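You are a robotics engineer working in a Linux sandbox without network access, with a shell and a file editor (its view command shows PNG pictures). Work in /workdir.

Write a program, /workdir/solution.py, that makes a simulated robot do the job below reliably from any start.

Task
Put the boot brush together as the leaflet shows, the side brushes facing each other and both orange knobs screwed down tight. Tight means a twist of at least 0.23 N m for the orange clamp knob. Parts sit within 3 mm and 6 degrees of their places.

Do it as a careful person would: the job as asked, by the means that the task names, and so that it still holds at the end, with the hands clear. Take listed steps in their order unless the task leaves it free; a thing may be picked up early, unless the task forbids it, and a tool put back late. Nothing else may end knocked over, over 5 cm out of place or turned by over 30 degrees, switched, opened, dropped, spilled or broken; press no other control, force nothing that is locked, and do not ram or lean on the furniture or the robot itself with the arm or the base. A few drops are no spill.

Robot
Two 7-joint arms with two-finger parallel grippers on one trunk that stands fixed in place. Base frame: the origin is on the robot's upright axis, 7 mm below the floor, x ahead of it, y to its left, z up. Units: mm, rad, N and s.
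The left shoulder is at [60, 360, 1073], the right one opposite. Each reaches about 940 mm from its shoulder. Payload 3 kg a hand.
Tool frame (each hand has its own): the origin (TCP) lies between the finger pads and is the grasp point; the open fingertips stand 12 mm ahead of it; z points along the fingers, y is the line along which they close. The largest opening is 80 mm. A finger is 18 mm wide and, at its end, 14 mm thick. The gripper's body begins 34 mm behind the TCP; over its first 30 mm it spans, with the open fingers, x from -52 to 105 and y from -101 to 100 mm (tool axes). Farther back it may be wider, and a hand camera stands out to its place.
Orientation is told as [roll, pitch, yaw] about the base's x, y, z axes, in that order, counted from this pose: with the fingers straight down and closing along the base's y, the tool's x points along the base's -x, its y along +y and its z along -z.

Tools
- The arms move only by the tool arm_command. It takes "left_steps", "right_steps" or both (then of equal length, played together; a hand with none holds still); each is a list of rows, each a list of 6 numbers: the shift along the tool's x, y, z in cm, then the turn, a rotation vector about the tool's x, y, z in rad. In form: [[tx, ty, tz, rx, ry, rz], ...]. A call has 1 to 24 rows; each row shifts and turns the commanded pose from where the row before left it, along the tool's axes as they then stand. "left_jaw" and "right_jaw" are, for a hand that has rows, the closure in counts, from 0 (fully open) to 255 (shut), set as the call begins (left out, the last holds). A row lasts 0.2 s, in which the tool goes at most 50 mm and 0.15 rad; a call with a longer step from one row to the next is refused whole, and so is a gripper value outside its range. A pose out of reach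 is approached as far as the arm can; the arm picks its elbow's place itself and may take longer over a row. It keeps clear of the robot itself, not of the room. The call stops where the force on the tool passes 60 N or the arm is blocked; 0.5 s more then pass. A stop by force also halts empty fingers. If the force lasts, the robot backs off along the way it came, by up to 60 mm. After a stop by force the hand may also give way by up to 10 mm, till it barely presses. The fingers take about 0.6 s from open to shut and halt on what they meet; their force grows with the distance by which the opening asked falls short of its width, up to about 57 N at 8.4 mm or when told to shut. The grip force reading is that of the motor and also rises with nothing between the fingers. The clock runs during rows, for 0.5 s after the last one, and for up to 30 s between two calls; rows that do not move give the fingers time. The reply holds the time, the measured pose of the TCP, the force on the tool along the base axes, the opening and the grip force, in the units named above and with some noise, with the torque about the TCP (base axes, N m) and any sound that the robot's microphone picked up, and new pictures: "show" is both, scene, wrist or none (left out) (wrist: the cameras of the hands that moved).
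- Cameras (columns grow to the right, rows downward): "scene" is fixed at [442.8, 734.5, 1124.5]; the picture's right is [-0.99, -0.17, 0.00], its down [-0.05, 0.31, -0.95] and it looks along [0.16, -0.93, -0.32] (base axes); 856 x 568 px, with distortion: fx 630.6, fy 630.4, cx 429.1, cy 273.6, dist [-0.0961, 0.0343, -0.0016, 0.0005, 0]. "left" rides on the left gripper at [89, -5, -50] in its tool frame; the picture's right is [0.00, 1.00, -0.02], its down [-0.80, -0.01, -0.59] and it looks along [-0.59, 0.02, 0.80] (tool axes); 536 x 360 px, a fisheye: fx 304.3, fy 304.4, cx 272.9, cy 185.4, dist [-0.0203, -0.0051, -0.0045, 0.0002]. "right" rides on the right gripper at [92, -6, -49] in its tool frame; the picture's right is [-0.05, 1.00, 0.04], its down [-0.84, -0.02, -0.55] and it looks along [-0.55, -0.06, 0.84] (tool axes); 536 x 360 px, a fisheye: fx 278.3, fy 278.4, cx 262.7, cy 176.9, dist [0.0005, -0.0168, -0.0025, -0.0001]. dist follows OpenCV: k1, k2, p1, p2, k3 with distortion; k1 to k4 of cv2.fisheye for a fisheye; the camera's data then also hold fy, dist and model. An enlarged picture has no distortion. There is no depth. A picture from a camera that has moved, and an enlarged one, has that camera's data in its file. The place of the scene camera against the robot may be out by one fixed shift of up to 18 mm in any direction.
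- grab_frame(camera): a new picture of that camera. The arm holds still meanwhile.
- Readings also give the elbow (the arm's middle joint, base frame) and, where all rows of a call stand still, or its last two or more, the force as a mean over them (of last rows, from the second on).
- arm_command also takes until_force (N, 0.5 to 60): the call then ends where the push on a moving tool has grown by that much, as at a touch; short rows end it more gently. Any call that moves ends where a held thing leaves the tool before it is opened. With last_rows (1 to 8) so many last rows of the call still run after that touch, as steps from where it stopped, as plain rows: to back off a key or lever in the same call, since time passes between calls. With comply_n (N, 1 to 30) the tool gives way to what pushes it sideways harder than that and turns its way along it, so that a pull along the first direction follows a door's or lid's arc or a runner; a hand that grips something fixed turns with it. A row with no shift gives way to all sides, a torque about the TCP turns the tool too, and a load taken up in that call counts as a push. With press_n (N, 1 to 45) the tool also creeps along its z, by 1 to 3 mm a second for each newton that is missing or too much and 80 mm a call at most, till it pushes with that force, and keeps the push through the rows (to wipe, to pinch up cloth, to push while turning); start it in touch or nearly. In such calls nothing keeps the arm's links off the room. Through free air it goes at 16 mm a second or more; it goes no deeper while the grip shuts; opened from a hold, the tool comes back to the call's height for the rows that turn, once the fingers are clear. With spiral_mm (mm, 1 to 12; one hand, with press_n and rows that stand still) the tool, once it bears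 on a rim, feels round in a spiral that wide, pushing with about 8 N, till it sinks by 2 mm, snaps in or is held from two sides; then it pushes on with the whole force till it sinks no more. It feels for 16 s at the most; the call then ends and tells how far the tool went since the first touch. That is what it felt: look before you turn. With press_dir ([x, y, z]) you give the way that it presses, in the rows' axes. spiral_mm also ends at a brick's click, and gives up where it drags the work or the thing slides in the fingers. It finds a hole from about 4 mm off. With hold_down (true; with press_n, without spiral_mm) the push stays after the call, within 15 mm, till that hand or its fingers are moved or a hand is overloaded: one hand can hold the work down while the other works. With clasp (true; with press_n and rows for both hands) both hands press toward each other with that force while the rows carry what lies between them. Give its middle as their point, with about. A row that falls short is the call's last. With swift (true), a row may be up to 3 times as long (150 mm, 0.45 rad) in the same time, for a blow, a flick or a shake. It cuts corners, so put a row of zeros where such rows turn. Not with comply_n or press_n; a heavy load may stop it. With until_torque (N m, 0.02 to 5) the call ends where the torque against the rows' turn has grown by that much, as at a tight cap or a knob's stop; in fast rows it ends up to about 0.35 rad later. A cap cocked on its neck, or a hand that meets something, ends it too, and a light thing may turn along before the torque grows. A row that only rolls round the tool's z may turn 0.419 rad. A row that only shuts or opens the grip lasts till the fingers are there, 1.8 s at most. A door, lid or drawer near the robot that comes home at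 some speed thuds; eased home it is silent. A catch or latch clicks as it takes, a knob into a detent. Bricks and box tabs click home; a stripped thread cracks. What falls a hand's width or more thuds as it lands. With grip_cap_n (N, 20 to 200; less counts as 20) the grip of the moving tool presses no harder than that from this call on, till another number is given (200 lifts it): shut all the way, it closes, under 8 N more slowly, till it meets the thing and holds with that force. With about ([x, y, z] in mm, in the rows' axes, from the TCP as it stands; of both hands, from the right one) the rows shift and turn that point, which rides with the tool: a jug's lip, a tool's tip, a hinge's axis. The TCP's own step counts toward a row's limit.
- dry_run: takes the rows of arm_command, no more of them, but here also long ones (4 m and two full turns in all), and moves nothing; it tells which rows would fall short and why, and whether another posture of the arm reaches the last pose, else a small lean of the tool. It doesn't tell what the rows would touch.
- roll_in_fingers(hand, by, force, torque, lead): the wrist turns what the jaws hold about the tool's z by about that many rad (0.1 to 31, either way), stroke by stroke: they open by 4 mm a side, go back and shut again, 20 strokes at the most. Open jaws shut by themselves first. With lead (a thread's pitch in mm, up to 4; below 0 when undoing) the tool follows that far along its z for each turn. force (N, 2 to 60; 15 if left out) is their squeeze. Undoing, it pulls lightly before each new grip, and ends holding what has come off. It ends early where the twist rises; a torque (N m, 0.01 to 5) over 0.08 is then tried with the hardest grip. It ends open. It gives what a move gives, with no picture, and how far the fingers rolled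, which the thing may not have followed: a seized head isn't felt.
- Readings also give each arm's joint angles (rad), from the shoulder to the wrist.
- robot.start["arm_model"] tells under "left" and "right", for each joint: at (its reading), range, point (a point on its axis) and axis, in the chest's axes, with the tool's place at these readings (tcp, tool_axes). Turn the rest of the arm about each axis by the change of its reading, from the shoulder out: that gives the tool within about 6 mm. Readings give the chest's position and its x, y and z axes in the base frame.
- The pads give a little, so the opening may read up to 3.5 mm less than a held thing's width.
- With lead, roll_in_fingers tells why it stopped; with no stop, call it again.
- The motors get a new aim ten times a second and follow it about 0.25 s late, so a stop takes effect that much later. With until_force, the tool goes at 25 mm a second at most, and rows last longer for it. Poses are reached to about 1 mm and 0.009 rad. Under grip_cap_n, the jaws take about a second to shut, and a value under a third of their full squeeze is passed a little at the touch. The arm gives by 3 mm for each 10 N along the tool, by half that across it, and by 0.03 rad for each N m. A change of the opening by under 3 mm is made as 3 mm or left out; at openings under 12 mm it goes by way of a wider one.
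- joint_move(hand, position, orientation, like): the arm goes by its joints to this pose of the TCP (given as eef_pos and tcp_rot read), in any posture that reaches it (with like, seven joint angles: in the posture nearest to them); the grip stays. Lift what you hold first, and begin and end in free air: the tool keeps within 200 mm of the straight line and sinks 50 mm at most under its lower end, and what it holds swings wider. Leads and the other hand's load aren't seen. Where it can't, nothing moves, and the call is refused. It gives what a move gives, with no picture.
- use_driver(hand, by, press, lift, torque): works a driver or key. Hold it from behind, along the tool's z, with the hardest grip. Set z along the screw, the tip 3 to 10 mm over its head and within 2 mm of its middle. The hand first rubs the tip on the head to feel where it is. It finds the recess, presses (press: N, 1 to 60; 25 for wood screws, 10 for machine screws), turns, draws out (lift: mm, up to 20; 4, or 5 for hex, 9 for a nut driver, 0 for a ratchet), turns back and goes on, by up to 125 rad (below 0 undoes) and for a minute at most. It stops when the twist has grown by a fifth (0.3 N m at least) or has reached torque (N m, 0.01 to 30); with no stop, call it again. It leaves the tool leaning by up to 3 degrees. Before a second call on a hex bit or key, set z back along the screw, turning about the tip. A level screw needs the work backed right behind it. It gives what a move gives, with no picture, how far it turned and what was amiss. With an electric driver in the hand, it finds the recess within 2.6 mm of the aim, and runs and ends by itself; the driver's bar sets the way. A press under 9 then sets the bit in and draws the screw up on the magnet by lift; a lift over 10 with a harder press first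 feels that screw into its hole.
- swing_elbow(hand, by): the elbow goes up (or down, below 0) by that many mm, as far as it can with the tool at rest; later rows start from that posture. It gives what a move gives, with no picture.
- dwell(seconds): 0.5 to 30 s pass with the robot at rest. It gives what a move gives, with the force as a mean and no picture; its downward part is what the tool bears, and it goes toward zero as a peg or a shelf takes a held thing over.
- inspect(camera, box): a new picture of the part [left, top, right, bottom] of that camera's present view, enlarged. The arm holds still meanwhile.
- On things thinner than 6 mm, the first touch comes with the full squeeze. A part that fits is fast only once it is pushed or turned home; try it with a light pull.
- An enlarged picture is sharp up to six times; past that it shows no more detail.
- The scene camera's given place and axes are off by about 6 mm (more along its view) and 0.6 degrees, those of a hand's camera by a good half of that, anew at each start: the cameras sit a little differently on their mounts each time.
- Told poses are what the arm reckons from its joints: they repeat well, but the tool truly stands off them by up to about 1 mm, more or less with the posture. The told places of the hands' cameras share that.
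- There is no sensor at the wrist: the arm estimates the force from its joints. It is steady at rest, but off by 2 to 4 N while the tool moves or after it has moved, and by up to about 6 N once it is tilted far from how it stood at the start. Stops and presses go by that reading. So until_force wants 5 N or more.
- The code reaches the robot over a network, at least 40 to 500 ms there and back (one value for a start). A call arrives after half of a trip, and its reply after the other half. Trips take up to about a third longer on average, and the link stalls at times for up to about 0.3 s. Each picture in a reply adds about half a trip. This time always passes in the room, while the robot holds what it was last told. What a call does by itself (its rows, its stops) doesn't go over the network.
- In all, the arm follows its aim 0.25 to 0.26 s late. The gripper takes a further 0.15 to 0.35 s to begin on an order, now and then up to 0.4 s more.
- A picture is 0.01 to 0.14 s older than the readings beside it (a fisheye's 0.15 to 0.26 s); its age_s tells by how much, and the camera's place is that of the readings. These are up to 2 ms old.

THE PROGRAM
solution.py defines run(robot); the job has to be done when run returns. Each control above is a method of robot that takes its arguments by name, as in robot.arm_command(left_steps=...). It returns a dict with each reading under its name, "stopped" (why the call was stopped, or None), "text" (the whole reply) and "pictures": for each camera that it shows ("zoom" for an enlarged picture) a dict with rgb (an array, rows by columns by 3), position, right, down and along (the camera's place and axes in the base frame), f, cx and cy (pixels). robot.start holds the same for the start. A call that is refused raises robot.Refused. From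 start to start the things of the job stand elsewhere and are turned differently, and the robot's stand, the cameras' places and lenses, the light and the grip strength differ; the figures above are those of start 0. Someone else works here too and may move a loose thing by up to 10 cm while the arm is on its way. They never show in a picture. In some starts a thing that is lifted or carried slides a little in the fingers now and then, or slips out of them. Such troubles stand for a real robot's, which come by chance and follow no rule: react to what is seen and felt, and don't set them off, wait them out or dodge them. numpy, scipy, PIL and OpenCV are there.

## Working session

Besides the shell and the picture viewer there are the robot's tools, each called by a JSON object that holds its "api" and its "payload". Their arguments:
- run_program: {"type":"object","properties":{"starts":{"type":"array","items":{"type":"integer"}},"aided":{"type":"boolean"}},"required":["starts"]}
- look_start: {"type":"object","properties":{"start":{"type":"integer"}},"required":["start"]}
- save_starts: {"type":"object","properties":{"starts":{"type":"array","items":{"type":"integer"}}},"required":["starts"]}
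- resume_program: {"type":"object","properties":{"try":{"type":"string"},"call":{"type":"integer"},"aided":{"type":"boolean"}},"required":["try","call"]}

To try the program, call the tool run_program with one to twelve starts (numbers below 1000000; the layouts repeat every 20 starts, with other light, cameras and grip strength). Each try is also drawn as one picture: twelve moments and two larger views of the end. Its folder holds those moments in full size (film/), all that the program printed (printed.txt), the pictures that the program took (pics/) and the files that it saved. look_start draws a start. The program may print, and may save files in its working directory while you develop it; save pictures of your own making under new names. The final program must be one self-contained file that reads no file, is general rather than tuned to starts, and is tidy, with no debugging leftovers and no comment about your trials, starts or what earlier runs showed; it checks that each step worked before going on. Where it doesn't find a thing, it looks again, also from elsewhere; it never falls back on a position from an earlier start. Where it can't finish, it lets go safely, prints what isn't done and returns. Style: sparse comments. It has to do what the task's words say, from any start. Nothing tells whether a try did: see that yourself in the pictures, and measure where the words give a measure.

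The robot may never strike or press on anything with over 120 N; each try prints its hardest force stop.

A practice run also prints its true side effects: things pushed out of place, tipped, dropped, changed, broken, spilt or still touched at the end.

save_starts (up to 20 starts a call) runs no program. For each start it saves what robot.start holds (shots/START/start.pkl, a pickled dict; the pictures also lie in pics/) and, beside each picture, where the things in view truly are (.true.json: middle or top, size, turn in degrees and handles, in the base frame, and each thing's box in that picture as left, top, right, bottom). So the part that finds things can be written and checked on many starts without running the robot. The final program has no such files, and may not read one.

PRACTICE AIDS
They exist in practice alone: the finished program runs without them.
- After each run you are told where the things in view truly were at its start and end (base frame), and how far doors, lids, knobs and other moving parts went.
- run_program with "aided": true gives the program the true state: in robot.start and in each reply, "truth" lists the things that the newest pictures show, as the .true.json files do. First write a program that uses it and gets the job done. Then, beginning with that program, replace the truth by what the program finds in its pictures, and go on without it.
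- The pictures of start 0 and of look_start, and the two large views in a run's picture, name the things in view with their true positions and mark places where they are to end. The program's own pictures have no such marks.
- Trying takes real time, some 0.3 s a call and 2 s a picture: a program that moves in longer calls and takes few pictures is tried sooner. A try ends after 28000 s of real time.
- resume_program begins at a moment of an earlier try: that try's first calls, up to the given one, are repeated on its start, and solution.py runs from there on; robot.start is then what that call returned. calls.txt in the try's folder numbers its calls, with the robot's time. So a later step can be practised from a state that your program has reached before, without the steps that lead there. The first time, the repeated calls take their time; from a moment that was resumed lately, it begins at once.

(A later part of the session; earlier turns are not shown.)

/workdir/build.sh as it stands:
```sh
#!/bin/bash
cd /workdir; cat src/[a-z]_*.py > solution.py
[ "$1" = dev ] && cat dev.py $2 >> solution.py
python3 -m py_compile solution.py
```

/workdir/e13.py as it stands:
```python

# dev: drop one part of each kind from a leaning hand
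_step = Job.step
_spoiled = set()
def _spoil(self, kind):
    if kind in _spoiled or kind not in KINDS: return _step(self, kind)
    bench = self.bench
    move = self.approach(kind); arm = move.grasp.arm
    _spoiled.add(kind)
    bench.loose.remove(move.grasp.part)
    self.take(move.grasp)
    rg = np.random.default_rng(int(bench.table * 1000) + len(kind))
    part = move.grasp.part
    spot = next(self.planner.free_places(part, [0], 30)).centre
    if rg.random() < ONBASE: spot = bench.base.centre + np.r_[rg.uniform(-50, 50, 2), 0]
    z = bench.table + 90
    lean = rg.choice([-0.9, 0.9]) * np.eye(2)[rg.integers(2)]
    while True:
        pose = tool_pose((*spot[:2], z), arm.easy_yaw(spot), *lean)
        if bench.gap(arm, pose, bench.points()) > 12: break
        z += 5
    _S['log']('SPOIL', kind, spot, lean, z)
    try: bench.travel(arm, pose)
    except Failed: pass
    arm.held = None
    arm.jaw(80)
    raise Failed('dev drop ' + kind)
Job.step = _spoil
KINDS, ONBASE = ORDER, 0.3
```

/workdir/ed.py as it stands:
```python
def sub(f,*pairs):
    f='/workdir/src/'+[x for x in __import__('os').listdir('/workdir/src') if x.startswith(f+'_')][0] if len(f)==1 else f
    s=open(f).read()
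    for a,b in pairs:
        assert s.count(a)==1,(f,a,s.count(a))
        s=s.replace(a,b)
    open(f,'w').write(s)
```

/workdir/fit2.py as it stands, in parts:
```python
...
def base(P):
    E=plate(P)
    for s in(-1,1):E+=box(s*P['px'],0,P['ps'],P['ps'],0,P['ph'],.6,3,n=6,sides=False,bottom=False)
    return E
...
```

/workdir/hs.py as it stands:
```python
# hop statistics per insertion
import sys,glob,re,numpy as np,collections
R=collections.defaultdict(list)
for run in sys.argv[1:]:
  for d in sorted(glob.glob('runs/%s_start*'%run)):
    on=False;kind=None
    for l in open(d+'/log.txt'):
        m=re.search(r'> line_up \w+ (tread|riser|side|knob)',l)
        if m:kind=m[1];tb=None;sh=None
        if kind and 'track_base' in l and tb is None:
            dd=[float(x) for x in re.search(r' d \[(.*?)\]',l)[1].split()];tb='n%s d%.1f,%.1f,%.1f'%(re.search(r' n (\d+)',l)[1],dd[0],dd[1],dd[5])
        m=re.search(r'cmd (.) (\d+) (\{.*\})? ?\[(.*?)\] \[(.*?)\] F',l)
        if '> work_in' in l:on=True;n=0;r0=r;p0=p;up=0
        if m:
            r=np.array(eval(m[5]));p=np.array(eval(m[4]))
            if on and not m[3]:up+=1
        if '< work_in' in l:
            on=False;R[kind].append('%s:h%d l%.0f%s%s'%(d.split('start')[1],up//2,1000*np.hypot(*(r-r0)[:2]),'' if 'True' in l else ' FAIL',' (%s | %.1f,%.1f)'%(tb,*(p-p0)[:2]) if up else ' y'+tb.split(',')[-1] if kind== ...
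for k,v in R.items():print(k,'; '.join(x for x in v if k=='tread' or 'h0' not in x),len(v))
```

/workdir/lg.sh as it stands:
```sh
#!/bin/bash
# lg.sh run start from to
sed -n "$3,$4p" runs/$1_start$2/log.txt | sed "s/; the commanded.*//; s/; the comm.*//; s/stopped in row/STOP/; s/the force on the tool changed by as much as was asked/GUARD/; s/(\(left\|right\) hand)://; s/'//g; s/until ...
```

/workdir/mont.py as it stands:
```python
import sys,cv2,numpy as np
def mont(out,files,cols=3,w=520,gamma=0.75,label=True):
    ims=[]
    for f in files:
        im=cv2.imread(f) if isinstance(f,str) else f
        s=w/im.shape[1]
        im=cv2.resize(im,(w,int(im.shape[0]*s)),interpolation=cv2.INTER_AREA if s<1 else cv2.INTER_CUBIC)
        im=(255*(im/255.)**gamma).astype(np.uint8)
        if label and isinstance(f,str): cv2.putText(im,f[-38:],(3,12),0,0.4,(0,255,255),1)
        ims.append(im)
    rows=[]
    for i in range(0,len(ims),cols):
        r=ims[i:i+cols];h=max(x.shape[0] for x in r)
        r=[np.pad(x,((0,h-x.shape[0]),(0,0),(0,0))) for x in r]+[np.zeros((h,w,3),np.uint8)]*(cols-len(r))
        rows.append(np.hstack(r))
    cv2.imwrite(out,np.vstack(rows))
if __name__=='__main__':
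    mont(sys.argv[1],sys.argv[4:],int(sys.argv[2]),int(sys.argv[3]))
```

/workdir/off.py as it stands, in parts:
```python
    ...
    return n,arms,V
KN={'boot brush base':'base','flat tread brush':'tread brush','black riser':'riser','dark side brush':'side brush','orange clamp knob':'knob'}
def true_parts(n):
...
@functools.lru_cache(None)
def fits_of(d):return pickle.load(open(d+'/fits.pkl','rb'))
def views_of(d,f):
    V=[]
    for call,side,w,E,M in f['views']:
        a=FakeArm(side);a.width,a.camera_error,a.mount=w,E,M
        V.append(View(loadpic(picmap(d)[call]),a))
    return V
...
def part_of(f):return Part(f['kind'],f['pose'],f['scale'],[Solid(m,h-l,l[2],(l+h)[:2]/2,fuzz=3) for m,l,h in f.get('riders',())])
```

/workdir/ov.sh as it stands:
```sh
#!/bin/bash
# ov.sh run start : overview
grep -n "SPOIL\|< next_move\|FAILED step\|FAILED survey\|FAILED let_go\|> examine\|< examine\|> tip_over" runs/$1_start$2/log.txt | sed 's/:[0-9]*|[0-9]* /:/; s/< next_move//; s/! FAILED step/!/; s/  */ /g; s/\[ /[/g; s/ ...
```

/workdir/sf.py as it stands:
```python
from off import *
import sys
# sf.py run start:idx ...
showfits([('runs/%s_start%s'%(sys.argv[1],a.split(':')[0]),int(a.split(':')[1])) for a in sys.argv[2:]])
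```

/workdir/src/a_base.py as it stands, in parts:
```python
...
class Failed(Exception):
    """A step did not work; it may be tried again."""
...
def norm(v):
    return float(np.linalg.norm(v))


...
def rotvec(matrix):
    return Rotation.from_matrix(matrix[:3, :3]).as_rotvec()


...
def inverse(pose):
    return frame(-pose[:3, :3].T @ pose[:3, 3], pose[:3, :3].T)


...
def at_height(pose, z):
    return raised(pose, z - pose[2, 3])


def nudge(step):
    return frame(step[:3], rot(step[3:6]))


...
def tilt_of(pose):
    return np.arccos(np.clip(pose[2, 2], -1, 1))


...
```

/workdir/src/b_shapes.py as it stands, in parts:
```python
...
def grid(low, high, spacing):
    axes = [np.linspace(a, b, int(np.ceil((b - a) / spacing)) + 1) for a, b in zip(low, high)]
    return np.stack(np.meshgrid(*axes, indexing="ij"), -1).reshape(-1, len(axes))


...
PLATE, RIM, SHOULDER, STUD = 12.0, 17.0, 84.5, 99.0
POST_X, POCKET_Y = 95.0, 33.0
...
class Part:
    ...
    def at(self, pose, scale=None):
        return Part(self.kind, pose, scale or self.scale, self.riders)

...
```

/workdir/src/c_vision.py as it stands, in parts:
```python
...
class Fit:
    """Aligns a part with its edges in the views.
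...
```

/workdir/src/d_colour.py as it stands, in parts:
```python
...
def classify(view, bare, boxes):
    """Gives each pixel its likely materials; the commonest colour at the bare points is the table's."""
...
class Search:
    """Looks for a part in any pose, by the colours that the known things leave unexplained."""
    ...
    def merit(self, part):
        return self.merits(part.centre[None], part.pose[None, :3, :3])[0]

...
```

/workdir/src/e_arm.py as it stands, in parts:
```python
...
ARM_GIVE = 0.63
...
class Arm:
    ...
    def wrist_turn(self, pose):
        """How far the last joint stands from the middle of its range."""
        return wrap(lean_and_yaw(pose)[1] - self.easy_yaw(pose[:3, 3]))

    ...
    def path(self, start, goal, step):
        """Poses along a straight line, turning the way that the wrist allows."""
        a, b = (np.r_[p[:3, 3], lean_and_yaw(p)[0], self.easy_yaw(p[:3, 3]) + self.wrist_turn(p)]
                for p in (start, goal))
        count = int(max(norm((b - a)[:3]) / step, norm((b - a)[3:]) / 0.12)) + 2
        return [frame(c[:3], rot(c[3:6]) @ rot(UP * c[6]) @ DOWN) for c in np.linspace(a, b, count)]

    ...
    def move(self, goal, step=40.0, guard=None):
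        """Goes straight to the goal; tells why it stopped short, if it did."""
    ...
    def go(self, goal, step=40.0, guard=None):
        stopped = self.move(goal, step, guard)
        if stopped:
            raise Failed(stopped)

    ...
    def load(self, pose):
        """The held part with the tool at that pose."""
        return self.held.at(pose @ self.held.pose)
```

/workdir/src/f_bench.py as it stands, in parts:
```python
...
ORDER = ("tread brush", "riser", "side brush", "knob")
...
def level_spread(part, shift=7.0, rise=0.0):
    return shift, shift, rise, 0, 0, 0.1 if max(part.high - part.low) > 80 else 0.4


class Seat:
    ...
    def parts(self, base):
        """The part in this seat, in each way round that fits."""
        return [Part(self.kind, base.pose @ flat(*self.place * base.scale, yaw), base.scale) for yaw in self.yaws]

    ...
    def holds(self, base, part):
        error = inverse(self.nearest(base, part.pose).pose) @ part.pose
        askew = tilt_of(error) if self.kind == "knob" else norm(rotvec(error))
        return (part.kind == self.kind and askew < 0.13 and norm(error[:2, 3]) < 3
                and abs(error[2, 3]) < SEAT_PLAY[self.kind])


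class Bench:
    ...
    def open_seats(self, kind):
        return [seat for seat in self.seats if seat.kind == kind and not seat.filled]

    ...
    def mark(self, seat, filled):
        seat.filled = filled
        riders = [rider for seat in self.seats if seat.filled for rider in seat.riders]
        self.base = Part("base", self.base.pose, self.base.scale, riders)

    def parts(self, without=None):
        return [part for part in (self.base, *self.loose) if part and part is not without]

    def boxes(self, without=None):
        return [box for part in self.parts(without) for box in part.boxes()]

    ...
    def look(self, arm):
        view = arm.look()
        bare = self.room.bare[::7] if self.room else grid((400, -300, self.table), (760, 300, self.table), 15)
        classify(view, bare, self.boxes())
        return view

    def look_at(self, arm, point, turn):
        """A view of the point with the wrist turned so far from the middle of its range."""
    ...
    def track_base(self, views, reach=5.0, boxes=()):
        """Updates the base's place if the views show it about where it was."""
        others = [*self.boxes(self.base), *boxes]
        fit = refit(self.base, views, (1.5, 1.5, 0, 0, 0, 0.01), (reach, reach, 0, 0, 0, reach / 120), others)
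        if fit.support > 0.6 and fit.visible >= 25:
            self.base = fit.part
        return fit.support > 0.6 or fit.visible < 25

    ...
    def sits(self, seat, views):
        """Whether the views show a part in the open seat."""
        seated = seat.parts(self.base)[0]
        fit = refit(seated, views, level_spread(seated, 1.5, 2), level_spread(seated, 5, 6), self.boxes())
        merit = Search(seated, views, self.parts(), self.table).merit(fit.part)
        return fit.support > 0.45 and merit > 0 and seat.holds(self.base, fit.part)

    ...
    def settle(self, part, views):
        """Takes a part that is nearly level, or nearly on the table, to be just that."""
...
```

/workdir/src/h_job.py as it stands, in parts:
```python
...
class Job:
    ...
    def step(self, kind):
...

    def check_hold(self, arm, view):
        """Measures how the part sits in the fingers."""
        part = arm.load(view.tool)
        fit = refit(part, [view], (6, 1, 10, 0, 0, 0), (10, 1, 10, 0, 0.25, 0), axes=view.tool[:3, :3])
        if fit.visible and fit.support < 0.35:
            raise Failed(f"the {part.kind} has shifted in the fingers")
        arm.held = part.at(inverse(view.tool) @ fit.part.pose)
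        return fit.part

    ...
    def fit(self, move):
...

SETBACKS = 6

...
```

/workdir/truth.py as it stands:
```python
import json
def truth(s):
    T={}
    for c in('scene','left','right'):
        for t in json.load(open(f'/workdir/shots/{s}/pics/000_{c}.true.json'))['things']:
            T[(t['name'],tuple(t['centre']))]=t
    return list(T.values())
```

```bash
cd /workdir && cat > t24.py <<'EOF'
from off import *
import sys
seats=[Seat("tread brush", (0, side * POCKET_Y, PLATE), (0, np.pi)) for side in (1, -1)]
for x, inward in ((POST_X, np.pi), (-POST_X, 0)):
    seats += [Seat("riser", (x, 0, PLATE), (0, np.pi)), Seat("side brush", (x, 0, PLATE + 43), (inward,)),Seat("knob", (x, 0, PLATE + 75), [0])]
D=[]
for run in sys.argv[1:]:
  for d in sorted(glob.glob('runs/%s_start*'%run)):
    if not os.path.exists(d+'/fits.pkl'):continue
    F=pickle.load(open(d+'/fits.pkl','rb'))
    for i,f in enumerate(F[:-8]):
        if f['who']=='check_hold' and F[i+2]['who']=='track_base' and F[i+1]['who']=='check_hold' and F[i+6]['who']=='sits' and f['truth'] and F[i+6]['truth']:
            h1=part_of(f);h0=h1.at(f['p0']);b=F[i+2];b1=part_of(b);b0=b1.at(b['p0'])
            s=min([s for s in seats if s.kind==f['kind']],key=lambda s:norm((s.parts(b0)[0].centre-h1.centre)[:2]))
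            s0,s1=s.parts(b0)[0].centre,s.parts(b1)[0].centre
            if b['support']<.6: continue
            th=np.array(min(f['truth'],key=lambda t:norm(h1.centre-t['centre']))['centre']);ta=np.array(min(F[i+6]['truth'],key=lambda t:norm(s1-t['centre']))['centre'])
            tb0=b['truth'][0];tb1=F[i+4]['truth'][0]
            if norm(np.subtract(tb0['centre'],tb1['centre']))>0.5 or tb0['yaw']!=tb1['yaw'] or norm(th-h1.centre)>8:continue
            A=f['axes'][:,:2]*[[1],[1],[0]]
            if abs(f['axes'][2,2])<.98:continue
            D.append((f['kind'],(ta-th-(s0-h0.centre))@A,(s1-s0)@A,(h0.centre-h1.centre)@A,(h0.centre-h1.centre)[2]))
pickle.dump(D,open('tmp/D.pkl','wb'))
for k in ORDER+(None,):
    E=[x for x in D if k in(None,x[0])]
    for ax in(0,1):
        y=np.array([x[1][ax] for x in E]);X=np.array([[x[2][ax],x[3][ax],1] for x in E]);c=np.linalg.lstsq(X,y,rcond=None)[0]
        print(k,len(E),'xy'[ax],'coef',c.round(2),'rms fit %.2f'%np.std(y-X@c),*['%s %.2f'%(w,np.sqrt(np.mean((y-X@[*w,0])**2))) for w in((0,0),(1,1),(.5,.5),(0,1),(1,0),(.5,1))],'sd',X.std(0)[:2].round(2),'mean',X.mean(0)[:2].round(2))
EOF
python3 t24.py 022 026 027 033 034 035
```

```text
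tread brush 39 x coef [0.46 0.41 0.05] rms fit 0.59 (0, 0) 0.67 (1, 1) 0.73 (0.5, 0.5) 0.60 (0, 1) 0.71 (1, 0) 0.73 (0.5, 1) 0.65 sd [0.55 0.46] mean [-0.32  0.03]
tread brush 39 y coef [0.54 0.46 0.01] rms fit 0.85 (0, 0) 0.93 (1, 1) 0.92 (0.5, 0.5) 0.85 (0, 1) 0.98 (1, 0) 0.94 (0.5, 1) 0.90 sd [0.62 0.5 ] mean [ 0.1  -0.12]
riser 50 x coef [ 0.84  0.3  -0.51] rms fit 0.94 (0, 0) 1.14 (1, 1) 1.24 (0.5, 0.5) 1.12 (0, 1) 1.38 (1, 0) 1.07 (0.5, 1) 1.28 sd [0.6  0.64] mean [0.03 0.24]
riser 50 y coef [ 1.11  0.56 -0.08] rms fit 0.55 (0, 0) 0.70 (1, 1) 0.59 (0.5, 0.5) 0.59 (0, 1) 0.74 (1, 0) 0.64 (0.5, 1) 0.65 sd [0.35 0.45] mean [-0.02 -0.24]
side brush 37 x coef [0.39 0.45 0.15] rms fit 0.73 (0, 0) 0.79 (1, 1) 0.92 (0.5, 0.5) 0.75 (0, 1) 0.89 (1, 0) 0.88 (0.5, 1) 0.86 sd [0.56 0.62] mean [-0.13 -0.27]
side brush 37 y coef [ 0.54  0.43 -0.13] rms fit 0.56 (0, 0) 0.67 (1, 1) 0.71 (0.5, 0.5) 0.57 (0, 1) 0.74 (1, 0) 0.76 (0.5, 1) 0.65 sd [0.52 0.61] mean [ 0.32 -0.21]
knob 4 x coef [1.55 2.88 2.31] rms fit 0.13 (0, 0) 1.27 (1, 1) 1.25 (0.5, 0.5) 1.18 (0, 1) 1.43 (1, 0) 1.04 (0.5, 1) 1.33 sd [0.4  0.31] mean [ 0.02 -0.68]
knob 4 y coef [2.02 0.66 0.39] rms fit 0.13 (0, 0) 1.22 (1, 1) 0.51 (0.5, 0.5) 0.86 (0, 1) 1.31 (1, 0) 0.45 (0.5, 1) 0.91 sd [0.21 0.18] mean [-0.79  0.12]
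None 130 x coef [ 0.5   0.18 -0.12] rms fit 0.86 (0, 0) 0.93 (1, 1) 1.02 (0.5, 0.5) 0.89 (0, 1) 1.08 (1, 0) 0.93 (0.5, 1) 1.01 sd [0.59 0.62] mean [-0.12  0.  ]
None 130 y coef [ 0.69  0.45 -0.11] rms fit 0.67 (0, 0) 0.79 (1, 1) 0.73 (0.5, 0.5) 0.68 (0, 1) 0.84 (1, 0) 0.77 (0.5, 1) 0.74 sd [0.53 0.51] mean [ 0.09 -0.19]
```

```bash
cd /workdir && grep -n "line_up\|< work_in\|< next_move" runs/035_start212/log.txt | cut -c1-170 | sed -n 9,26p
```

```text
173:90|214 > line_up left tread brush tread brush[700.3 109.1 752.8] y112.4 t0.0
186:97|233 < work_in True
201:103|242 < next_move right cost 2.0 open 60 at [ 789. -186.  776.] lean [ 0. -0.  0.] -> seat [706.1  15.4 752.8] y112.3 t0.0
208:108|257 < next_move right cost -1.8 open 60 at [ 788. -186.  776.] lean [ 0. -0.  0.] -> seat [706.1  15.4 752.8] y112.3 t0.0
216:113|267 > line_up right riser riser[706.1  15.4 752.8] y112.3 t0.0
267:155|346 < work_in True
282:161|356 < next_move left cost 3.4 open 60 at [813. 139. 776.] lean [ 0. -0.  0.] -> seat [638.5 178.8 752.8] y112.4 t0.0
289:166|371 < next_move left cost 0.1 open 60 at [813. 139. 776.] lean [ 0. -0.  0.] -> seat [638.5 178.8 752.8] y112.4 t0.0
297:171|381 > line_up left riser riser[638.5 178.8 752.8] y112.4 t0.0
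310:178|402 < work_in True
325:184|411 < next_move right cost 2.7 open 71 at [ 483. -126.  760.] lean [ 0. -0.  0.] -> seat [706.4  15.8 792.8] y112.5 t0.0
332:189|425 < next_move right cost -1.2 open 71 at [ 484. -126.  760.] lean [ 0. -0.  0.] -> seat [706.4  15.8 792.8] y112.5 t0.0
340:194|436 > line_up right side brush side brush[706.4  15.8 792.8] y112.5 t0.0
363:211|476 < work_in True
378:217|486 < next_move left cost 3.2 open 71 at [492. 322. 760.] lean [ 0. -0.  0.] -> seat [638.4 179.  792.8] y-67.8 t0.0
385:222|503 < next_move left cost -1.4 open 71 at [492. 322. 760.] lean [ 0. -0.  0.] -> seat [638.4 179.  792.8] y-67.8 t0.0
393:227|514 > line_up left side brush side brush[638.4 179.  792.8] y-67.8 t0.0
416:244|552 < work_in True
```

```bash
cd /workdir && ./lg.sh 035 212 206 232 170; echo ...; ./lg.sh 035 212 233 278 170 | grep -v "cmd r 2 \["
```

```text
108|257 fit#76 approach riser sup 0.93 n 84 d [-0.8 0.3 0 0 0 0.5] [788.5 -185.5 741.6] y45.0 t0.0 ERR [-0.5 0.5 -0.4] 0.0
108|257 > next_move 
108|257 < next_move right cost -1.8 open 60 at [788. -186. 776.] lean [0. 0 0.] -> seat [706.1 15.4 752.8] y112.3 t0.0
108|257 > take 
109|259 cmd r 1 {right_jaw: 63} [789.1 -185.1 822.3] [0.0 -0.001 0.775] F [0.6 -2.7 1.1] Tz 0.02 w 59.8 
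110|260 cmd r 2 {force: 12} [789.1 -185.2 822.3] [0.0 -0.001 0.784] F [0.5 -2.7 1.2] Tz 0.0 w 59.8 
111|263 cmd r 3 {force: 10} [788.3 -185.3 776.1] [0.0 -0.001 0.784] F [-0.7 -1.8 1.2] Tz -0.02 w 59.8 
112|265 cmd r 1 {right_jaw: 255} [788.2 -185.2 776.2] [0.0 -0.002 0.791] F [0.0 -2.1 0.9] Tz -0.1 w 40.8 
113|267 cmd r 1 {right_jaw: 134} [788.2 -185.2 776.2] [0.0 -0.002 0.791] F [0.0 -2.0 1.0] Tz -0.09 w 40.8 
113|267 > fit 
113|267 > line_up right riser riser[706.1 15.4 752.8] y112.3 t0.0
114|270 cmd r 8 [788.4 -185.5 901.4] [0.0 -0.002 0.791] F [1.1 -1.2 0.0] Tz -0.07 w 40.8 
115|273 cmd r 11 [705.4 15.2 901.6] [0.0 0.003 1.962] F [-0.6 -1.2 0.1] Tz 0.03 w 40.8 
116|275 cmd r 2 {force: 12} [706.0 15.5 885.9] [0.0 0.004 1.96] F [0.6 -1.1 1.4] Tz 0.07 w 40.8 
117|275 fit#77 check_hold riser sup 0.63 n 68 d [0.1 1. -0.4 0 0 0 ] [705.2 14.5 852. ] y112.3 t0.2 ERR [-0.9 -0.4 0 ] 0.3
117|275 fit#78 check_hold riser sup 0.57 n 70 d [1.1 1.4 -0.9 0 0.2 0 ] [705.2 13.5 852.5] y112.3 t0.3 ERR [-0.9 -1.4 0.5] 0.3
117|275 fit#79 track_base base sup 0.70 n 50 d [-0.2 -0.9 0 0 0 0 ] [672.3 96.3 741.6] y112.4 t0.0 ERR [0.3 -0.7 1.1] 0.4
117|275 fit#80 track_base base sup 0.92 n 48 d [0.8 -5.5 0 0 0 0.7] [673.3 91.7 741.6] y113.0 t0.0 ERR [1.3 -5.3 1.1] 1.0
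118|277 cmd r 2 {force: 12} [708.2 10.9 885.7] [0.0 0.004 1.976] F [1.1 -0.6 0.0] Tz -0.02 w 40.8 
119|277 fit#81 check_hold riser sup 0.68 n 68 d [-0.1 -0.1 0.1 0 0 0 ] [707.5 10.3 851.7] y113.2 t0.2 ERR [-0.6 0.3 -0.3] 0.2
119|277 fit#82 check_hold riser sup 0.68 n 68 d [-0.2 -0.1 0.1 0 0 0 ] [707.5 10.3 851.7] y113.2 t0.2 ERR [-0.5 0.3 -0.3] 0.2
119|277 fit#83 track_base base sup 0.96 n 50 d [0.3 0.3 0 0 0 -0.2] [673.6 92. 741.6] y112.8 t0.0 ERR [1.6 -5. 1.1] 0.8
119|277 fit#84 track_base base sup 0.96 n 50 d [0.3 0.3 0 0 0 -0.2] [673.6 92. 741.6] y112.8 t0.0 ERR [1.6 -5. 1.1] 0.8
120|279 cmd r 2 {force: 12} [708.2 10.9 885.7] [0.0 0.004 1.976] F [1.1 -0.6 0.0] Tz -0.02 w 40.8 
120|279 > insert right riser[707.8 10.5 752.8] y112.8 t0.0
120|279 > work_in right 
121|283 cmd r 24 {force: 7} [708.5 11.0 867.9] [0.0 0.004 1.976] F [0.0 -2.2 1.9] Tz -0.04 w 40.8 STOP 12 GUARD
...
124|289 cmd r 24 {force: 7} [707.9 12.4 854.8] [0.0 -0.005 1.969] F [-2.2 -0.2 1.3] Tz 0.03 w 40.8 STOP 11 GUARD
127|293 cmd r 24 {force: 7} [707.5 12.2 854.9] [-0.005 -0.005 1.971] F [-0.7 -1.0 0.2] Tz 0.06 w 40.8 STOP 5 GUARD
130|298 cmd r 24 {force: 7} [709.6 13.3 854.7] [0.0 0.001 1.971] F [-0.7 -1.5 0.5] Tz 0.03 w 40.8 STOP 5 GUARD
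133|303 cmd r 24 {force: 7} [706.2 11.5 854.7] [-0.002 -0.005 1.972] F [-0.2 2.0 1.1] Tz 0.08 w 40.8 STOP 5 GUARD
136|308 cmd r 24 {force: 7} [709.1 12.9 854.7] [-0.002 0.0 1.969] F [1.0 -0.4 0.4] Tz -0.06 w 40.8 STOP 5 GUARD
139|313 cmd r 24 {force: 7} [708.2 13.2 854.7] [-0.001 0.002 1.977] F [0.9 -2.2 -0.5] Tz 0.06 w 40.8 STOP 5 GUARD
142|318 cmd r 24 {force: 7} [707.0 11.7 854.7] [-0.002 -0.001 1.971] F [-0.5 1.1 0.3] Tz -0.02 w 40.8 STOP 5 GUARD
145|323 cmd r 24 {force: 7} [709.9 12.6 854.6] [0.005 -0.005 1.965] F [-1.0 -0.8 -0.1] Tz -0.02 w 40.8 STOP 5 GUARD
148|328 cmd r 24 {force: 7} [706.4 11.4 854.6] [-0.002 0.002 1.974] F [-0.4 -1.4 1.3] Tz 0.02 w 40.8 STOP 4 GUARD
151|333 cmd r 24 {force: 7} [708.4 12.0 854.5] [-0.002 -0.007 1.968] F [-0.3 -1.5 0.9] Tz 0.03 w 40.8 STOP 5 GUARD
154|345 cmd r 5 {press_n: 9 spiral_mm: 4} [706.3 15.5 799.5] [0.002 0.0 1.96] F [-0.5 -1.2 2.3] Tz -0.01 w 40.8 STOP 5 it sank and bears again or is held from two sides
155|346 < work_in True
155|346 < insert True
155|346 > release right
156|348 cmd r 1 {right_jaw: 73} [706.4 15.5 799.5] [0.002 0.0 1.96] F [-0.1 -1.1 1.8] Tz -0.02 w 56.8 
157|350 cmd r 5 [706.0 14.9 829.7] [0.002 0.0 1.96] F [0.3 -0.6 0.6] Tz -0.03 w 56.8 
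158|352 cmd r 4 [706.5 15.6 901.1] [0.002 0.0 1.958] F [1.5 -1.4 -0.5] Tz -0.1 w 56.8 
158|352 > check_seat right riser
160|356 cmd r 11 [645.1 64.4 906.6] [-0.002 0.003 0.766] F [0.4 -2.3 -0.1] Tz -0.08 w 56.8 
161|356 fit#85 track_base base sup 0.61 n 117 d [0.4 0.6 0 0 0 -0.4] [674. 92.6 741.6] y112.4 t0.0 ERR [2. -4.4 1.1] 0.4
161|356 fit#86 track_base base sup 0.88 n 106 d [-1.4 5.1 0 0 0 -0.4] [672.2 97.1 741.6] y112.4 t0.0 ERR [0.2 0.1 1.1] 0.4
161|356 fit#87 sits riser sup 0.54 n 79 d [0.6 -0.2 -1.1 0 0 -0.4] [706.5 15.1 751.7] y112.0 t0.0 ERR [0.5 0.1 -1.3] -2.0
161|356 fit#88 sits riser sup 0.54 n 80 d [0.7 -0.3 -1.1 0 0 -0.5] [706.5 15.1 751.7] y111.9 t0.0 ERR [0.5 0.1 -1.3] -2.1
```

```bash
cd /workdir && python3 sf.py 035 212:79 212:80 216:107
```

```text
(no output)
```

View /workdir/tmp/a.png

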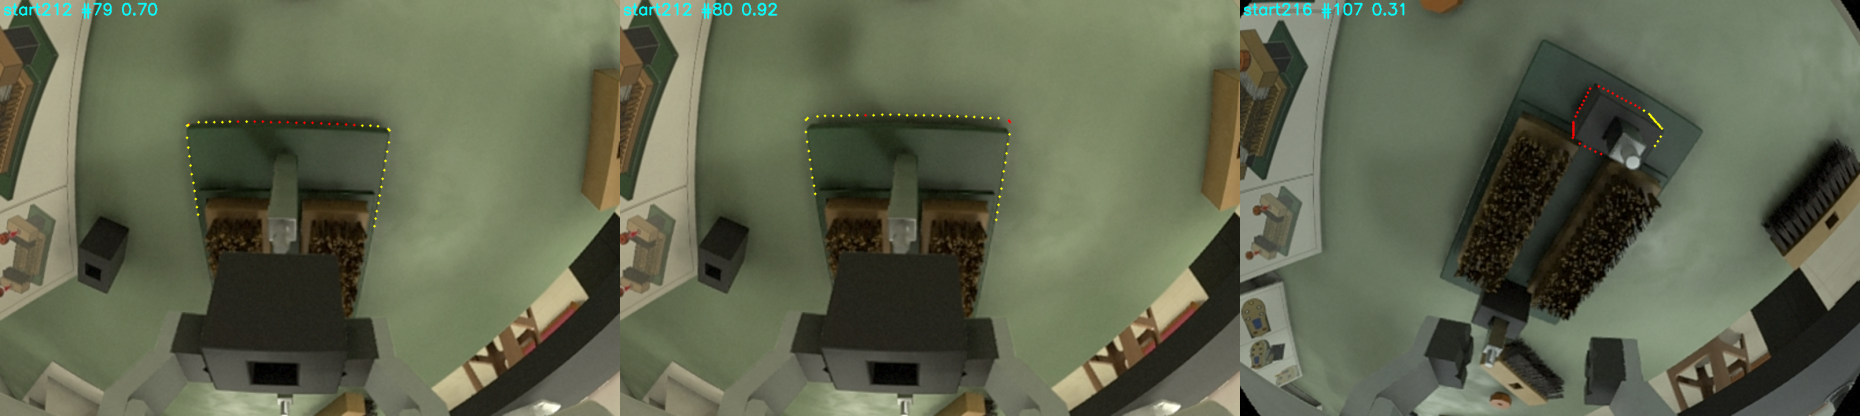

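```bash
cd /workdir && cat > t25.py <<'EOF'
from off import *
import sys
# support/merit of seated risers and of the empty riser seats (seen in tread checks)
for run in sys.argv[1:]:
  for d in sorted(glob.glob('runs/%s_start*'%run)):
    F=pickle.load(open(d+'/fits.pkl','rb'));o=[];e=[]
    for i,f in enumerate(F):
        if f['who']=='track_base' and f['support']>.6:base=part_of(f)
        if f['who']!='sits' or F[i-1]['who']=='sits' or f['kind'] not in('riser','tread brush'):continue
        V=views_of(d,f);table=base.pose[2,3]
        for v in V:classify(v,grid((400,-300,table),(760,300,table),15),f['others'])
        if f['kind']=='riser':
            p=part_of(f);o.append('%.2f/%.2f'%(f['support'],Search(p,V,[base],table).merit(p)))
        else:
            for x in(95,-95):
                p=Seat('riser',(x,0,PLATE),[0]).parts(base)[0];ft=Fit(p,V,level_spread(p,1.5,2),f['others'])
                e.append((ft.support,Search(p,V,[base],table).merit(ft.part)))
    print(d[-3:],*o,'| empty max',np.max(e,0).round(2),flush=True)
EOF
python3 t25.py 034 033 > tmp/x1.txt & python3 t25.py 035; wait; cat tmp/x1.txt
```

```text
203 0.97/0.24 0.93/0.25 | empty max [ 0.16 -0.42]
204 0.80/0.18 0.63/0.34 | empty max [ 0.18 -0.4 ]
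207 0.87/0.24 0.85/0.37 | empty max [ 0.19 -0.47]
208 1.00/0.31 0.97/0.43 | empty max [ 0.19 -0.33]
210 0.68/0.31 0.79/0.37 | empty max [ 0.26 -0.36]
211 0.97/0.39 0.60/0.33 | empty max [ 0.23 -0.32]
212 0.54/0.37 0.84/0.40 | empty max [ 0.2  -0.37]
213 0.70/0.36 0.58/0.36 | empty max [ 0.21 -0.32]
214 0.81/0.38 0.70/0.36 | empty max [ 0.24 -0.33]
216 0.72/0.23 0.31/0.34 0.62/0.39 | empty max [ 0.25 -0.38]
t15 0.78/0.16 0.53/0.26 | empty max [ 0.21 -0.26]
t19 0.79/0.24 0.82/0.26 | empty max [ 0.24 -0.33]
109 1.00/0.30 0.86/0.31 | empty max [ 0.21 -0.42]
110 | empty max [ 0.27 -0.34]
114 | empty max [ 0.18 -0.32]
118 0.80/0.24 0.80/0.30 | empty max [ 0.31 -0.36]
```

```bash
cd /workdir && python3 - <<'EOF'
from ed import sub
sub('c',('''    """The fit close to the expected pose, unless one farther off is clearly better."""
    near, far = (Fit(part, views, spread, others, axes) for spread in (near, far))
    return far if far.support > near.support + 0.15 and far.visible > 0.7 * near.visible else near
''','''    """The fit close to the expected pose and averaged with it, unless one farther off is clearly better."""
    near, far = (Fit(part, views, spread, others, axes) for spread in (near, far))
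    if far.support > near.support + 0.15 and far.visible > 0.7 * near.visible:
        return far
    change = step_of(inverse(part.pose) @ near.part.pose)
    doubt = min(0.8 / (len(views) + 0.8), 0.7 / (norm(change[:3]) + 1e-9))
    near.part = part.at(part.pose @ nudge(change * (1 - doubt)))
    return near
'''))
sub('a',('''def yaw_of(pose):''','''def step_of(pose):
    return np.r_[pose[:3, 3], rotvec(pose)]


def yaw_of(pose):'''))
sub('e',('''    steps = [inverse(a) @ b for a, b in zip(poses, poses[1:])]
    return [np.r_[step[:3, 3] / 10, rotvec(step)].tolist() for step in steps]
''','''    return [(step_of(inverse(a) @ b) / ROW_UNITS).tolist() for a, b in zip(poses, poses[1:])]
'''),
('STILL = [0.0] * 6\n','STILL = [0.0] * 6\nROW_UNITS = np.array([10, 10, 10, 1, 1, 1])\n'),
('nudge(np.multiply(row, [10, 10, 10, 1, 1, 1]))','nudge(row * ROW_UNITS)'),
('''            error = inverse(self.aim) @ self.pose
            if norm(error[:3, 3]) > 7 + ARM_GIVE * (guard or 0) or norm(rotvec(error)) > 0.06:''','''            error = step_of(inverse(self.aim) @ self.pose)
            if norm(error[:3]) > 7 + ARM_GIVE * (guard or 0) or norm(error[3:]) > 0.06:'''),
('nudge(np.r_[error[:3, 3], rotvec(error)] / self.trust)','nudge(error / self.trust)'))
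sub('f',('''"knob": 10.0}
''','''"knob": 10.0}
# How often a seat must have been tried by hand before a part that is merely seen in it counts as fitted.
TRIES_BY_HAND = {"tread brush": 2, "riser": 0, "side brush": 0, "knob": np.inf}
'''),
('''        self.kind, self.place, self.yaws, self.filled = kind, np.array(place, float), yaws, False
''','''        self.kind, self.place, self.yaws = kind, np.array(place, float), yaws
        self.filled, self.tries = False, 0
'''),
('return fit.support > 0.45 and merit > 0 and','return merit > max(0, 0.45 - fit.support) and'),
('''                self.mark(seat, True)
                return True
        guesses''','''                self.note(seated)
                return True
        guesses'''),
('''        part = self.settle(fit.part, views)
        for seat in self.open_seats(part.kind):
            if part.kind != "knob" and seat.holds(self.base, part):
                self.mark(seat, True)
                return True
        self.loose.append(part)
        return True
''','''        self.note(self.settle(fit.part, views))
        return True

    def note(self, part):
        for seat in self.open_seats(part.kind):
            if seat.holds(self.base, part) and seat.tries >= TRIES_BY_HAND[part.kind]:
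                self.mark(seat, True)
                return
        self.loose.append(part)
'''))
sub('h',('''            if not bench.track_base([view], boxes=self.check_hold(arm, view).boxes(2)):
''','''            load = self.check_hold(arm, view).boxes(2)
            if not any(bench.track_base([view], reach, load) for reach in (1.5, 8)):
'''),
('''        if not seat.holds(bench.base, move.grasp.part):
''','''        seat.tries += 1
        if seat.kind != "knob" or not seat.holds(bench.base, move.grasp.part):
'''),
('''            arm.go(at_height(arm.aim, hover), 5)
''','''            arm.go(at_height(arm.aim, hover), 5)
            self.review_base(arm)
'''),
('''            if height < enough:
                return True
''','''            if height < enough and tilt_of(inverse(centre) @ arm.pose) < 0.015:
                return True
'''),
('0.005 * np.sin(4 * hop)','0.009 * np.sin(4 * hop)'),
('''    def check_seat(self, arm, seat):
        bench = self.bench
        turn = arm.wrist_turn(arm.pose)
        views = [bench.look(arm), bench.look_at(arm, bench.base.centre, turn - np.copysign(1.3, turn))]
        if not bench.track_base(views, 15, seat.parts(bench.base)[0].boxes(4)):
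            raise Failed("the base is not where it was")
        if not bench.sits(seat, views):
''','''    def review_base(self, arm, boxes=()):
        """Follows the base in two new views, as the work may have shifted it."""
        bench, turn = self.bench, arm.wrist_turn(arm.pose)
        views = [bench.look(arm), bench.look_at(arm, bench.base.centre, turn - np.copysign(1.3, turn))]
        loads = [box for view in views if arm.held for box in arm.load(view.tool).boxes(2)]
        if not bench.track_base(views, 15, [*boxes, *loads]):
            raise Failed("the base is not where it was")
        return views

    def check_seat(self, arm, seat):
        bench = self.bench
        views = self.review_base(arm, seat.parts(bench.base)[0].boxes(4))
        if not bench.sits(seat, views):
'''))
EOF
grep -n "for _ in range(4):" -A 12 src/h_job.py | sed -n 15,30p; grep -c "< touch_rim" runs/035*/log.txt
```

```text
255:        for _ in range(4):
256-            view = arm.look()
257-            load = self.check_hold(arm, view).boxes(2)
258-            if not any(bench.track_base([view], reach, load) for reach in (1.5, 8)):
259-                raise Failed("the base is not where it was")
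260-            target = seat.nearest(bench.base, target.pose)
261-            goal = at_height(target.pose, foot) @ inverse(arm.held.pose)
262-            error = norm((goal - arm.pose)[:2, 3])
263-            arm.go(goal, guard=12)
264-            if error < 2:
265-                break
266-        return target
267-
runs/035_start203/log.txt:1
runs/035_start204/log.txt:1
runs/035_start207/log.txt:1
runs/035_start208/log.txt:1
runs/035_start210/log.txt:1
runs/035_start211/log.txt:1
runs/035_start212/log.txt:1
runs/035_start213/log.txt:1
runs/035_start214/log.txt:1
runs/035_start216/log.txt:1
```

```bash
cd /workdir && grep -n "def note\|TRIES_BY_HAND\|def review_base\|def step_of\|ROW_UNITS" src/*.py && sed -i 's/rg.choice(\[-0.9, 0.9\])/rg.choice([-1.15, 1.15])/' e13.py && sed -i 's/^SETBACKS = 6/SETBACKS = 10/' src/h_job.py && ./build.sh dev e13.py && echo built
```

```text
src/a_base.py:71:def step_of(pose):
src/e_arm.py:4:ROW_UNITS = np.array([10, 10, 10, 1, 1, 1])
src/e_arm.py:10:    return [(step_of(inverse(a) @ b) / ROW_UNITS).tolist() for a, b in zip(poses, poses[1:])]
src/e_arm.py:62:            self.aim = self.aim @ nudge(row * ROW_UNITS)
src/f_bench.py:10:TRIES_BY_HAND = {"tread brush": 2, "riser": 0, "side brush": 0, "knob": np.inf}
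src/f_bench.py:285:    def note(self, part):
src/f_bench.py:287:            if seat.holds(self.base, part) and seat.tries >= TRIES_BY_HAND[part.kind]:
src/h_job.py:324:    def review_base(self, arm, boxes=()):
built
```

{"api": "run_program", "payload": {"starts": [118,114,110], "aided": true}}

```text
start 118: the program ran to its end; ended at 1423 s after 697 calls; force stops 0; side effects: brush knob was dropped, not set down; picture: runs/036_start118/film.png
truly, at the start (base frame, mm): boot brush base middle [672.0, -2.0, 778.0], turned -170.0 degrees; flat tread brush middle [509.0, 89.0, 750.0], turned -104.0 degrees; black riser middle [609.0, 121.0, 751.0], turned -101.0 degrees; dark side brush middle [745.0, 147.0, 746.0], turned 72.0 degrees; flat tread brush middle [446.0, -64.0, 750.0], turned -101.0 degrees; black riser middle [611.0, -250.0, 751.0], turned -23.0 degrees; dark side brush middle [662.0, -154.0, 746.0], turned 88.0 degrees; orange clamp knob middle [512.0, 200.0, 739.0], turned -147.0 degrees; orange clamp knob middle [542.0, -174.0, 739.0], turned 173.0 degrees; silver stud middle [555.0, 397.0, 753.0], turned -94.0 degrees; red heel stud middle [558.0, 441.0, 755.0], turned -94.0 degrees; long stud block middle [559.0, 464.0, 740.0], turned -94.0 degrees; silver stud middle [560.0, 486.0, 753.0], turned -94.0 degrees
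truly, at the end (base frame, mm): boot brush base middle [672.0, -3.0, 778.0], turned -170.0 degrees; flat tread brush middle [666.0, 29.0, 761.0], turned -170.0 degrees; black riser middle [582.0, -19.0, 763.0], turned -171.0 degrees; dark side brush middle [594.0, -17.0, 799.0], turned 10.0 degrees; flat tread brush middle [678.0, -35.0, 761.0], turned 10.0 degrees; black riser middle [762.0, 12.0, 763.0], turned 10.0 degrees; dark side brush middle [749.0, 11.0, 799.0], turned -170.0 degrees; orange clamp knob middle [712.0, 4.0, 786.0], turned -80.0 degrees; orange clamp knob middle [582.0, -19.0, 822.0], turned 127.0 degrees; red heel stud middle [558.0, 441.0, 755.0], turned -94.0 degrees; silver stud middle [555.0, 397.0, 753.0], turned -94.0 degrees; silver stud middle [560.0, 486.0, 753.0], turned -94.0 degrees; long stud block middle [559.0, 464.0, 740.0], turned -94.0 degrees; silver stud middle [563.0, 531.0, 753.0], turned -94.0 degrees; short stud block middle [559.0, 682.0, 740.0], turned -95.0 degrees
truly, parts that move: light switch rocker turns from -7 (shut) to 7 (open) degrees: 7 at the start, 7 to 7 on the way, 7 at the end
12 dev drop tread brush; dev drop riser; dev drop side brush; dev drop knob; no knob in sight; Not fitted: knob

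start 114: the program ran to its end; ended at 1172 s after 597 calls; force stops 0; side effects: none; picture: runs/036_start114/film.png
truly, at the start (base frame, mm): boot brush base middle [571.0, 4.0, 792.0], turned -100.0 degrees; flat tread brush middle [635.0, -228.0, 763.0], turned 9.0 degrees; black riser middle [689.0, 65.0, 765.0], turned 75.0 degrees; dark side brush middle [442.0, -194.0, 759.0], turned 7.0 degrees; flat tread brush middle [561.0, 250.0, 763.0], turned -5.0 degrees; black riser middle [514.0, -214.0, 765.0], turned -105.0 degrees; dark side brush middle [394.0, 74.0, 759.0], turned -133.0 degrees; orange clamp knob middle [453.0, -63.0, 752.0], turned 76.0 degrees; orange clamp knob middle [709.0, -42.0, 752.0], turned 122.0 degrees; silver stud middle [468.0, 379.0, 766.0], turned -88.0 degrees; red heel stud middle [466.0, 424.0, 769.0], turned -88.0 degrees; silver stud middle [465.0, 469.0, 766.0], turned -88.0 degrees; long stud block middle [465.0, 447.0, 753.0], turned -88.0 degrees; silver stud middle [463.0, 514.0, 766.0], turned -88.0 degrees; boot brush leaflet middle [868.0, -75.0, 877.0], turned -90.0 degrees; stud leaflet middle [879.0, 483.0, 877.0], turned -87.0 degrees
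truly, at the end (base frame, mm): boot brush base middle [571.0, 3.0, 792.0], turned -100.0 degrees; flat tread brush middle [539.0, 9.0, 775.0], turned -100.0 degrees; black riser middle [588.0, 94.0, 776.0], turned 78.0 degrees; dark side brush middle [585.0, 81.0, 813.0], turned -100.0 degrees; flat tread brush middle [603.0, -3.0, 775.0], turned 80.0 degrees; black riser middle [554.0, -88.0, 776.0], turned 81.0 degrees; dark side brush middle [556.0, -75.0, 813.0], turned 80.0 degrees; orange clamp knob middle [554.0, -87.0, 836.0], turned 16.0 degrees; orange clamp knob middle [587.0, 93.0, 836.0], turned -119.0 degrees; red heel stud middle [466.0, 424.0, 769.0], turned -88.0 degrees; silver stud middle [468.0, 379.0, 766.0], turned -88.0 degrees; silver stud middle [465.0, 469.0, 766.0], turned -88.0 degrees; silver stud middle [463.0, 514.0, 766.0], turned -88.0 degrees; long stud block middle [465.0, 447.0, 753.0], turned -88.0 degrees; short stud block middle [420.0, 634.0, 753.0], turned -89.0 degrees
4 dev drop tread brush; dev drop riser; dev drop side brush; dev drop knob

start 110: the program ran to its end; ended at 582 s after 249 calls; force stops 0; side effects: sole brush on the floor; picture: runs/036_start110/film.png
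truly, at the start (base frame, mm): boot brush base middle [607.0, 10.0, 785.0], turned 10.0 degrees; flat tread brush middle [547.0, -169.0, 755.0], turned 164.0 degrees; black riser middle [580.0, 324.0, 757.0], turned -147.0 degrees; dark side brush middle [664.0, 162.0, 751.0], turned 106.0 degrees; flat tread brush middle [510.0, 238.0, 755.0], turned 87.0 degrees; black riser middle [434.0, -162.0, 757.0], turned 84.0 degrees; dark side brush middle [410.0, -60.0, 751.0], turned -59.0 degrees; orange clamp knob middle [396.0, 251.0, 744.0], turned -118.0 degrees; orange clamp knob middle [365.0, -153.0, 744.0], turned -113.0 degrees; silver stud middle [415.0, 437.0, 758.0], turned -134.0 degrees; red heel stud middle [446.0, 470.0, 760.0], turned -134.0 degrees; silver stud middle [477.0, 502.0, 758.0], turned -134.0 degrees; long stud block middle [462.0, 486.0, 745.0], turned -134.0 degrees; silver stud middle [508.0, 535.0, 758.0], turned -134.0 degrees; boot brush leaflet middle [851.0, -4.0, 869.0], turned -94.0 degrees
truly, at the end (base frame, mm): boot brush base middle [607.0, 10.0, 785.0], turned 10.0 degrees; flat tread brush middle [143.0, -1209.0, 17.0], turned -102.0 degrees; black riser middle [580.0, 324.0, 757.0], turned -147.0 degrees; dark side brush middle [664.0, 162.0, 751.0], turned 106.0 degrees; flat tread brush middle [601.0, 41.0, 767.0], turned 10.0 degrees; black riser middle [434.0, -162.0, 757.0], turned 84.0 degrees; dark side brush middle [410.0, -60.0, 751.0], turned -59.0 degrees; orange clamp knob middle [396.0, 251.0, 744.0], turned -118.0 degrees; orange clamp knob middle [365.0, -153.0, 744.0], turned -113.0 degrees; red heel stud middle [446.0, 470.0, 760.0], turned -134.0 degrees; silver stud middle [415.0, 437.0, 758.0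], turned -134.0 degrees; silver stud middle [477.0, 502.0, 758.0], turned -134.0 degrees; silver stud middle [508.0, 535.0, 758.0], turned -134.0 degrees; long stud block middle [462.0, 486.0, 745.0], turned -134.0 degrees; short stud block middle [501.0, 714.0, 745.0], turned -92.0 degrees
12 dev drop tread brush; no tread brush in sight; the left arm fell short of its goal; read brush, riser, riser, side brush, side brush, knob, knob
```

```bash
cd /workdir; ./ov.sh 036 110; echo; ./ov.sh 036 118 | grep -v "> seat"; echo; ./ov.sh 036 114 | grep -v "> seat"
```

```text
92: right cost 1.6 at [547 -169 757] -> seat
98: right cost -1.6 at [547 -169 757] -> seat
105:SPOIL tread brush [568 -168 755.24951515] [1.15 0 ] 900.3774805760672
109:! dev drop tread brush
137: left cost 2.3 at [510 238 757] -> seat
143: left cost -2.3 at [511 238 757] -> seat
180:! no tread brush in sight
210:! no tread brush in sight
238:! no tread brush in sight
265:! no tread brush in sight
293:! no tread brush in sight
316:> examine tread brush[600.6 52.3 749.6] y-172.1 t76.8
322:< examine False
327:! no tread brush in sight
356:! no tread brush in sight
383:! no tread brush in sight
407:> examine tread brush[596.5 60.2 750 ] y-170.1 t77.7
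413:< examine False
418:! no tread brush in sight
429:! FAILED survey the left arm fell short of its goal

103:SPOIL tread brush [448 -72 749.66926483] [-1.15 0 ] 835.4845985053051
107:! dev drop tread brush
136:> examine tread brush[419 9 766] y-96.3 t167.1
142:< examine True
190: left cost 3.0 at [419 16 763] lean [-0.01 -0.12 0 ] -> TURN [630.9 262.4 748.8] y84.0 t51.6
196: left cost 0.1 at [419 17 763] lean [-0.01 -0.13 0 ] -> TURN [630.9 262.4 748.8] y84.1 t51.6
203:> tip_over 
220:> examine tread brush[624 263.2 730.5] y84.1 t0.0
229:< examine True
291:SPOIL riser [616 -240 751.1081148] [0 1.15] 825.4845985053051
295:! dev drop riser
329:> examine riser[587.5 -255.6 743.7] y91.3 t88.1
338:< examine True
388: right cost 9.5 at [574 -271 750] lean [0.37 -0.33 0 ] -> TURN [469.3 -213.5 732.9] y138.0 t10.3
395: right cost 5.3 at [573 -271 750] lean [0.37 -0.33 0 ] -> TURN [469.3 -213.5 732.9] y138.1 t10.3
402:> tip_over 
419:> examine riser[466 -210.7 730.5] y138.1 t0.0
428:< examine True
432: right cost 0.3 at [469 -214 766] -> RELAY [424 -168 730.5] y-42.3 t0.0
438: right cost -2.1 at [469 -213 766] -> RELAY [424 -168 730.5] y-41.8 t0.0
519:SPOIL side brush [686.49865966 24.9334085 779.40549762] [1.15 0 ] 865.4845985053051
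523:! dev drop side brush
547:> examine side brush[785.5 179.9 731.3] y6.0 t1.0
554:< examine True
668:SPOIL knob [667.37005171 9.27076308 779.40549762] [0 1.15] 915.4845985053051
673:! dev drop knob
695:> examine knob[727.9 6.2 782.7] y92.2 t7.0
701:< examine False
702:> examine knob[550.8 -183.6 728.1] y177.6 t58.8
710:< examine False
850:! no knob in sight
869:> examine knob[725.5 2.7 787.3] y-88.2 t30.5
875:< examine False
880:! no knob in sight
901:> examine knob[725.2 5.6 782.4] y-79.1 t12.2
907:< examine False
908:> examine knob[591.5 -21.2 816.9] y130.9 t55.2
916:< examine False
921:! no knob in sight
941:> examine knob[725.7 7 783.2] y-85.7 t7.2
947:< examine False
948:> examine knob[583.6 -18.5 813.9] y-16.9 t11.7
956:< examine False
961:! no knob in sight
981:> examine knob[725.2 6.5 782.3] y92.9 t4.8
987:< examine False
992:! no knob in sight
1013:> examine knob[721.3 4.8 783.6] y-63.2 t22.0
1019:< examine False
1020:> examine knob[571.1 -20.2 813.8] y-99.3 t46.4
1028:< examine False
1029:> examine knob[769.5 -19.3 752.5] y73.0 t95.8
1035:< examine False
1040:! no knob in sight
1059:> examine knob[726.9 2.9 786.2] y-74.2 t29.7
1065:< examine False
1070:! no knob in sight

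105:SPOIL tread brush [569.33624433 2.10421837 793.3071493 ] [1.15 0 ] 878.7716979924814
110:! dev drop tread brush
139:> examine tread brush[523.5 -63 761.7] y70.6 t7.1
145:< examine True
252:SPOIL riser [544 -216 764.65429021] [0 -1.15] 868.7716979924814
256:! dev drop riser
290:> examine riser[587.3 -238.6 759.4] y-148.0 t90.5
299:< examine True
347: right cost 9.8 at [607 -246 763] lean [0.17 0.47 0 ] -> TURN [523.4 -238.4 746.2] y25.1 t10.3
353: right cost 5.6 at [608 -247 763] lean [0.18 0.47 0 ] -> TURN [523.4 -238.5 746.2] y24.4 t10.3
360:> tip_over 
377:> examine riser[527.3 -236.7 743.8] y24.4 t0.0
386:< examine True
446:SPOIL side brush [448 -192 759.31223174] [1.15 0 ] 863.7716979924814
451:! dev drop side brush
477:> examine side brush[418.5 -264.1 744.2] y5.1 t2.3
484:< examine True
597:SPOIL knob [712 -48 752.02760654] [-1.15 0 ] 848.7716979924814
602:! dev drop knob
627:> examine knob[661.9 -23.1 745 ] y2.5 t4.8
634:< examine True
639: right cost 11.2 at [453 -63 761] lean [0.07 -0.5 0 ] -> RELAY [448 0 743.8] y-15.0 t0.0
645: right cost 7.8 at [453 -63 761] lean [0.07 -0.49 0 ] -> RELAY [424 -120 743.8] y-14.0 t0.0
796: left cost 17.3 at [662 -24 760] lean [0.09 0.23 0 ] -> RELAY [712 -96 743.8] y-178.3 t0.0
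803: left cost 13.6 at [662 -24 760] lean [0.09 0.23 0 ] -> RELAY [712 -96 743.8] y-178.2 t0.0
```

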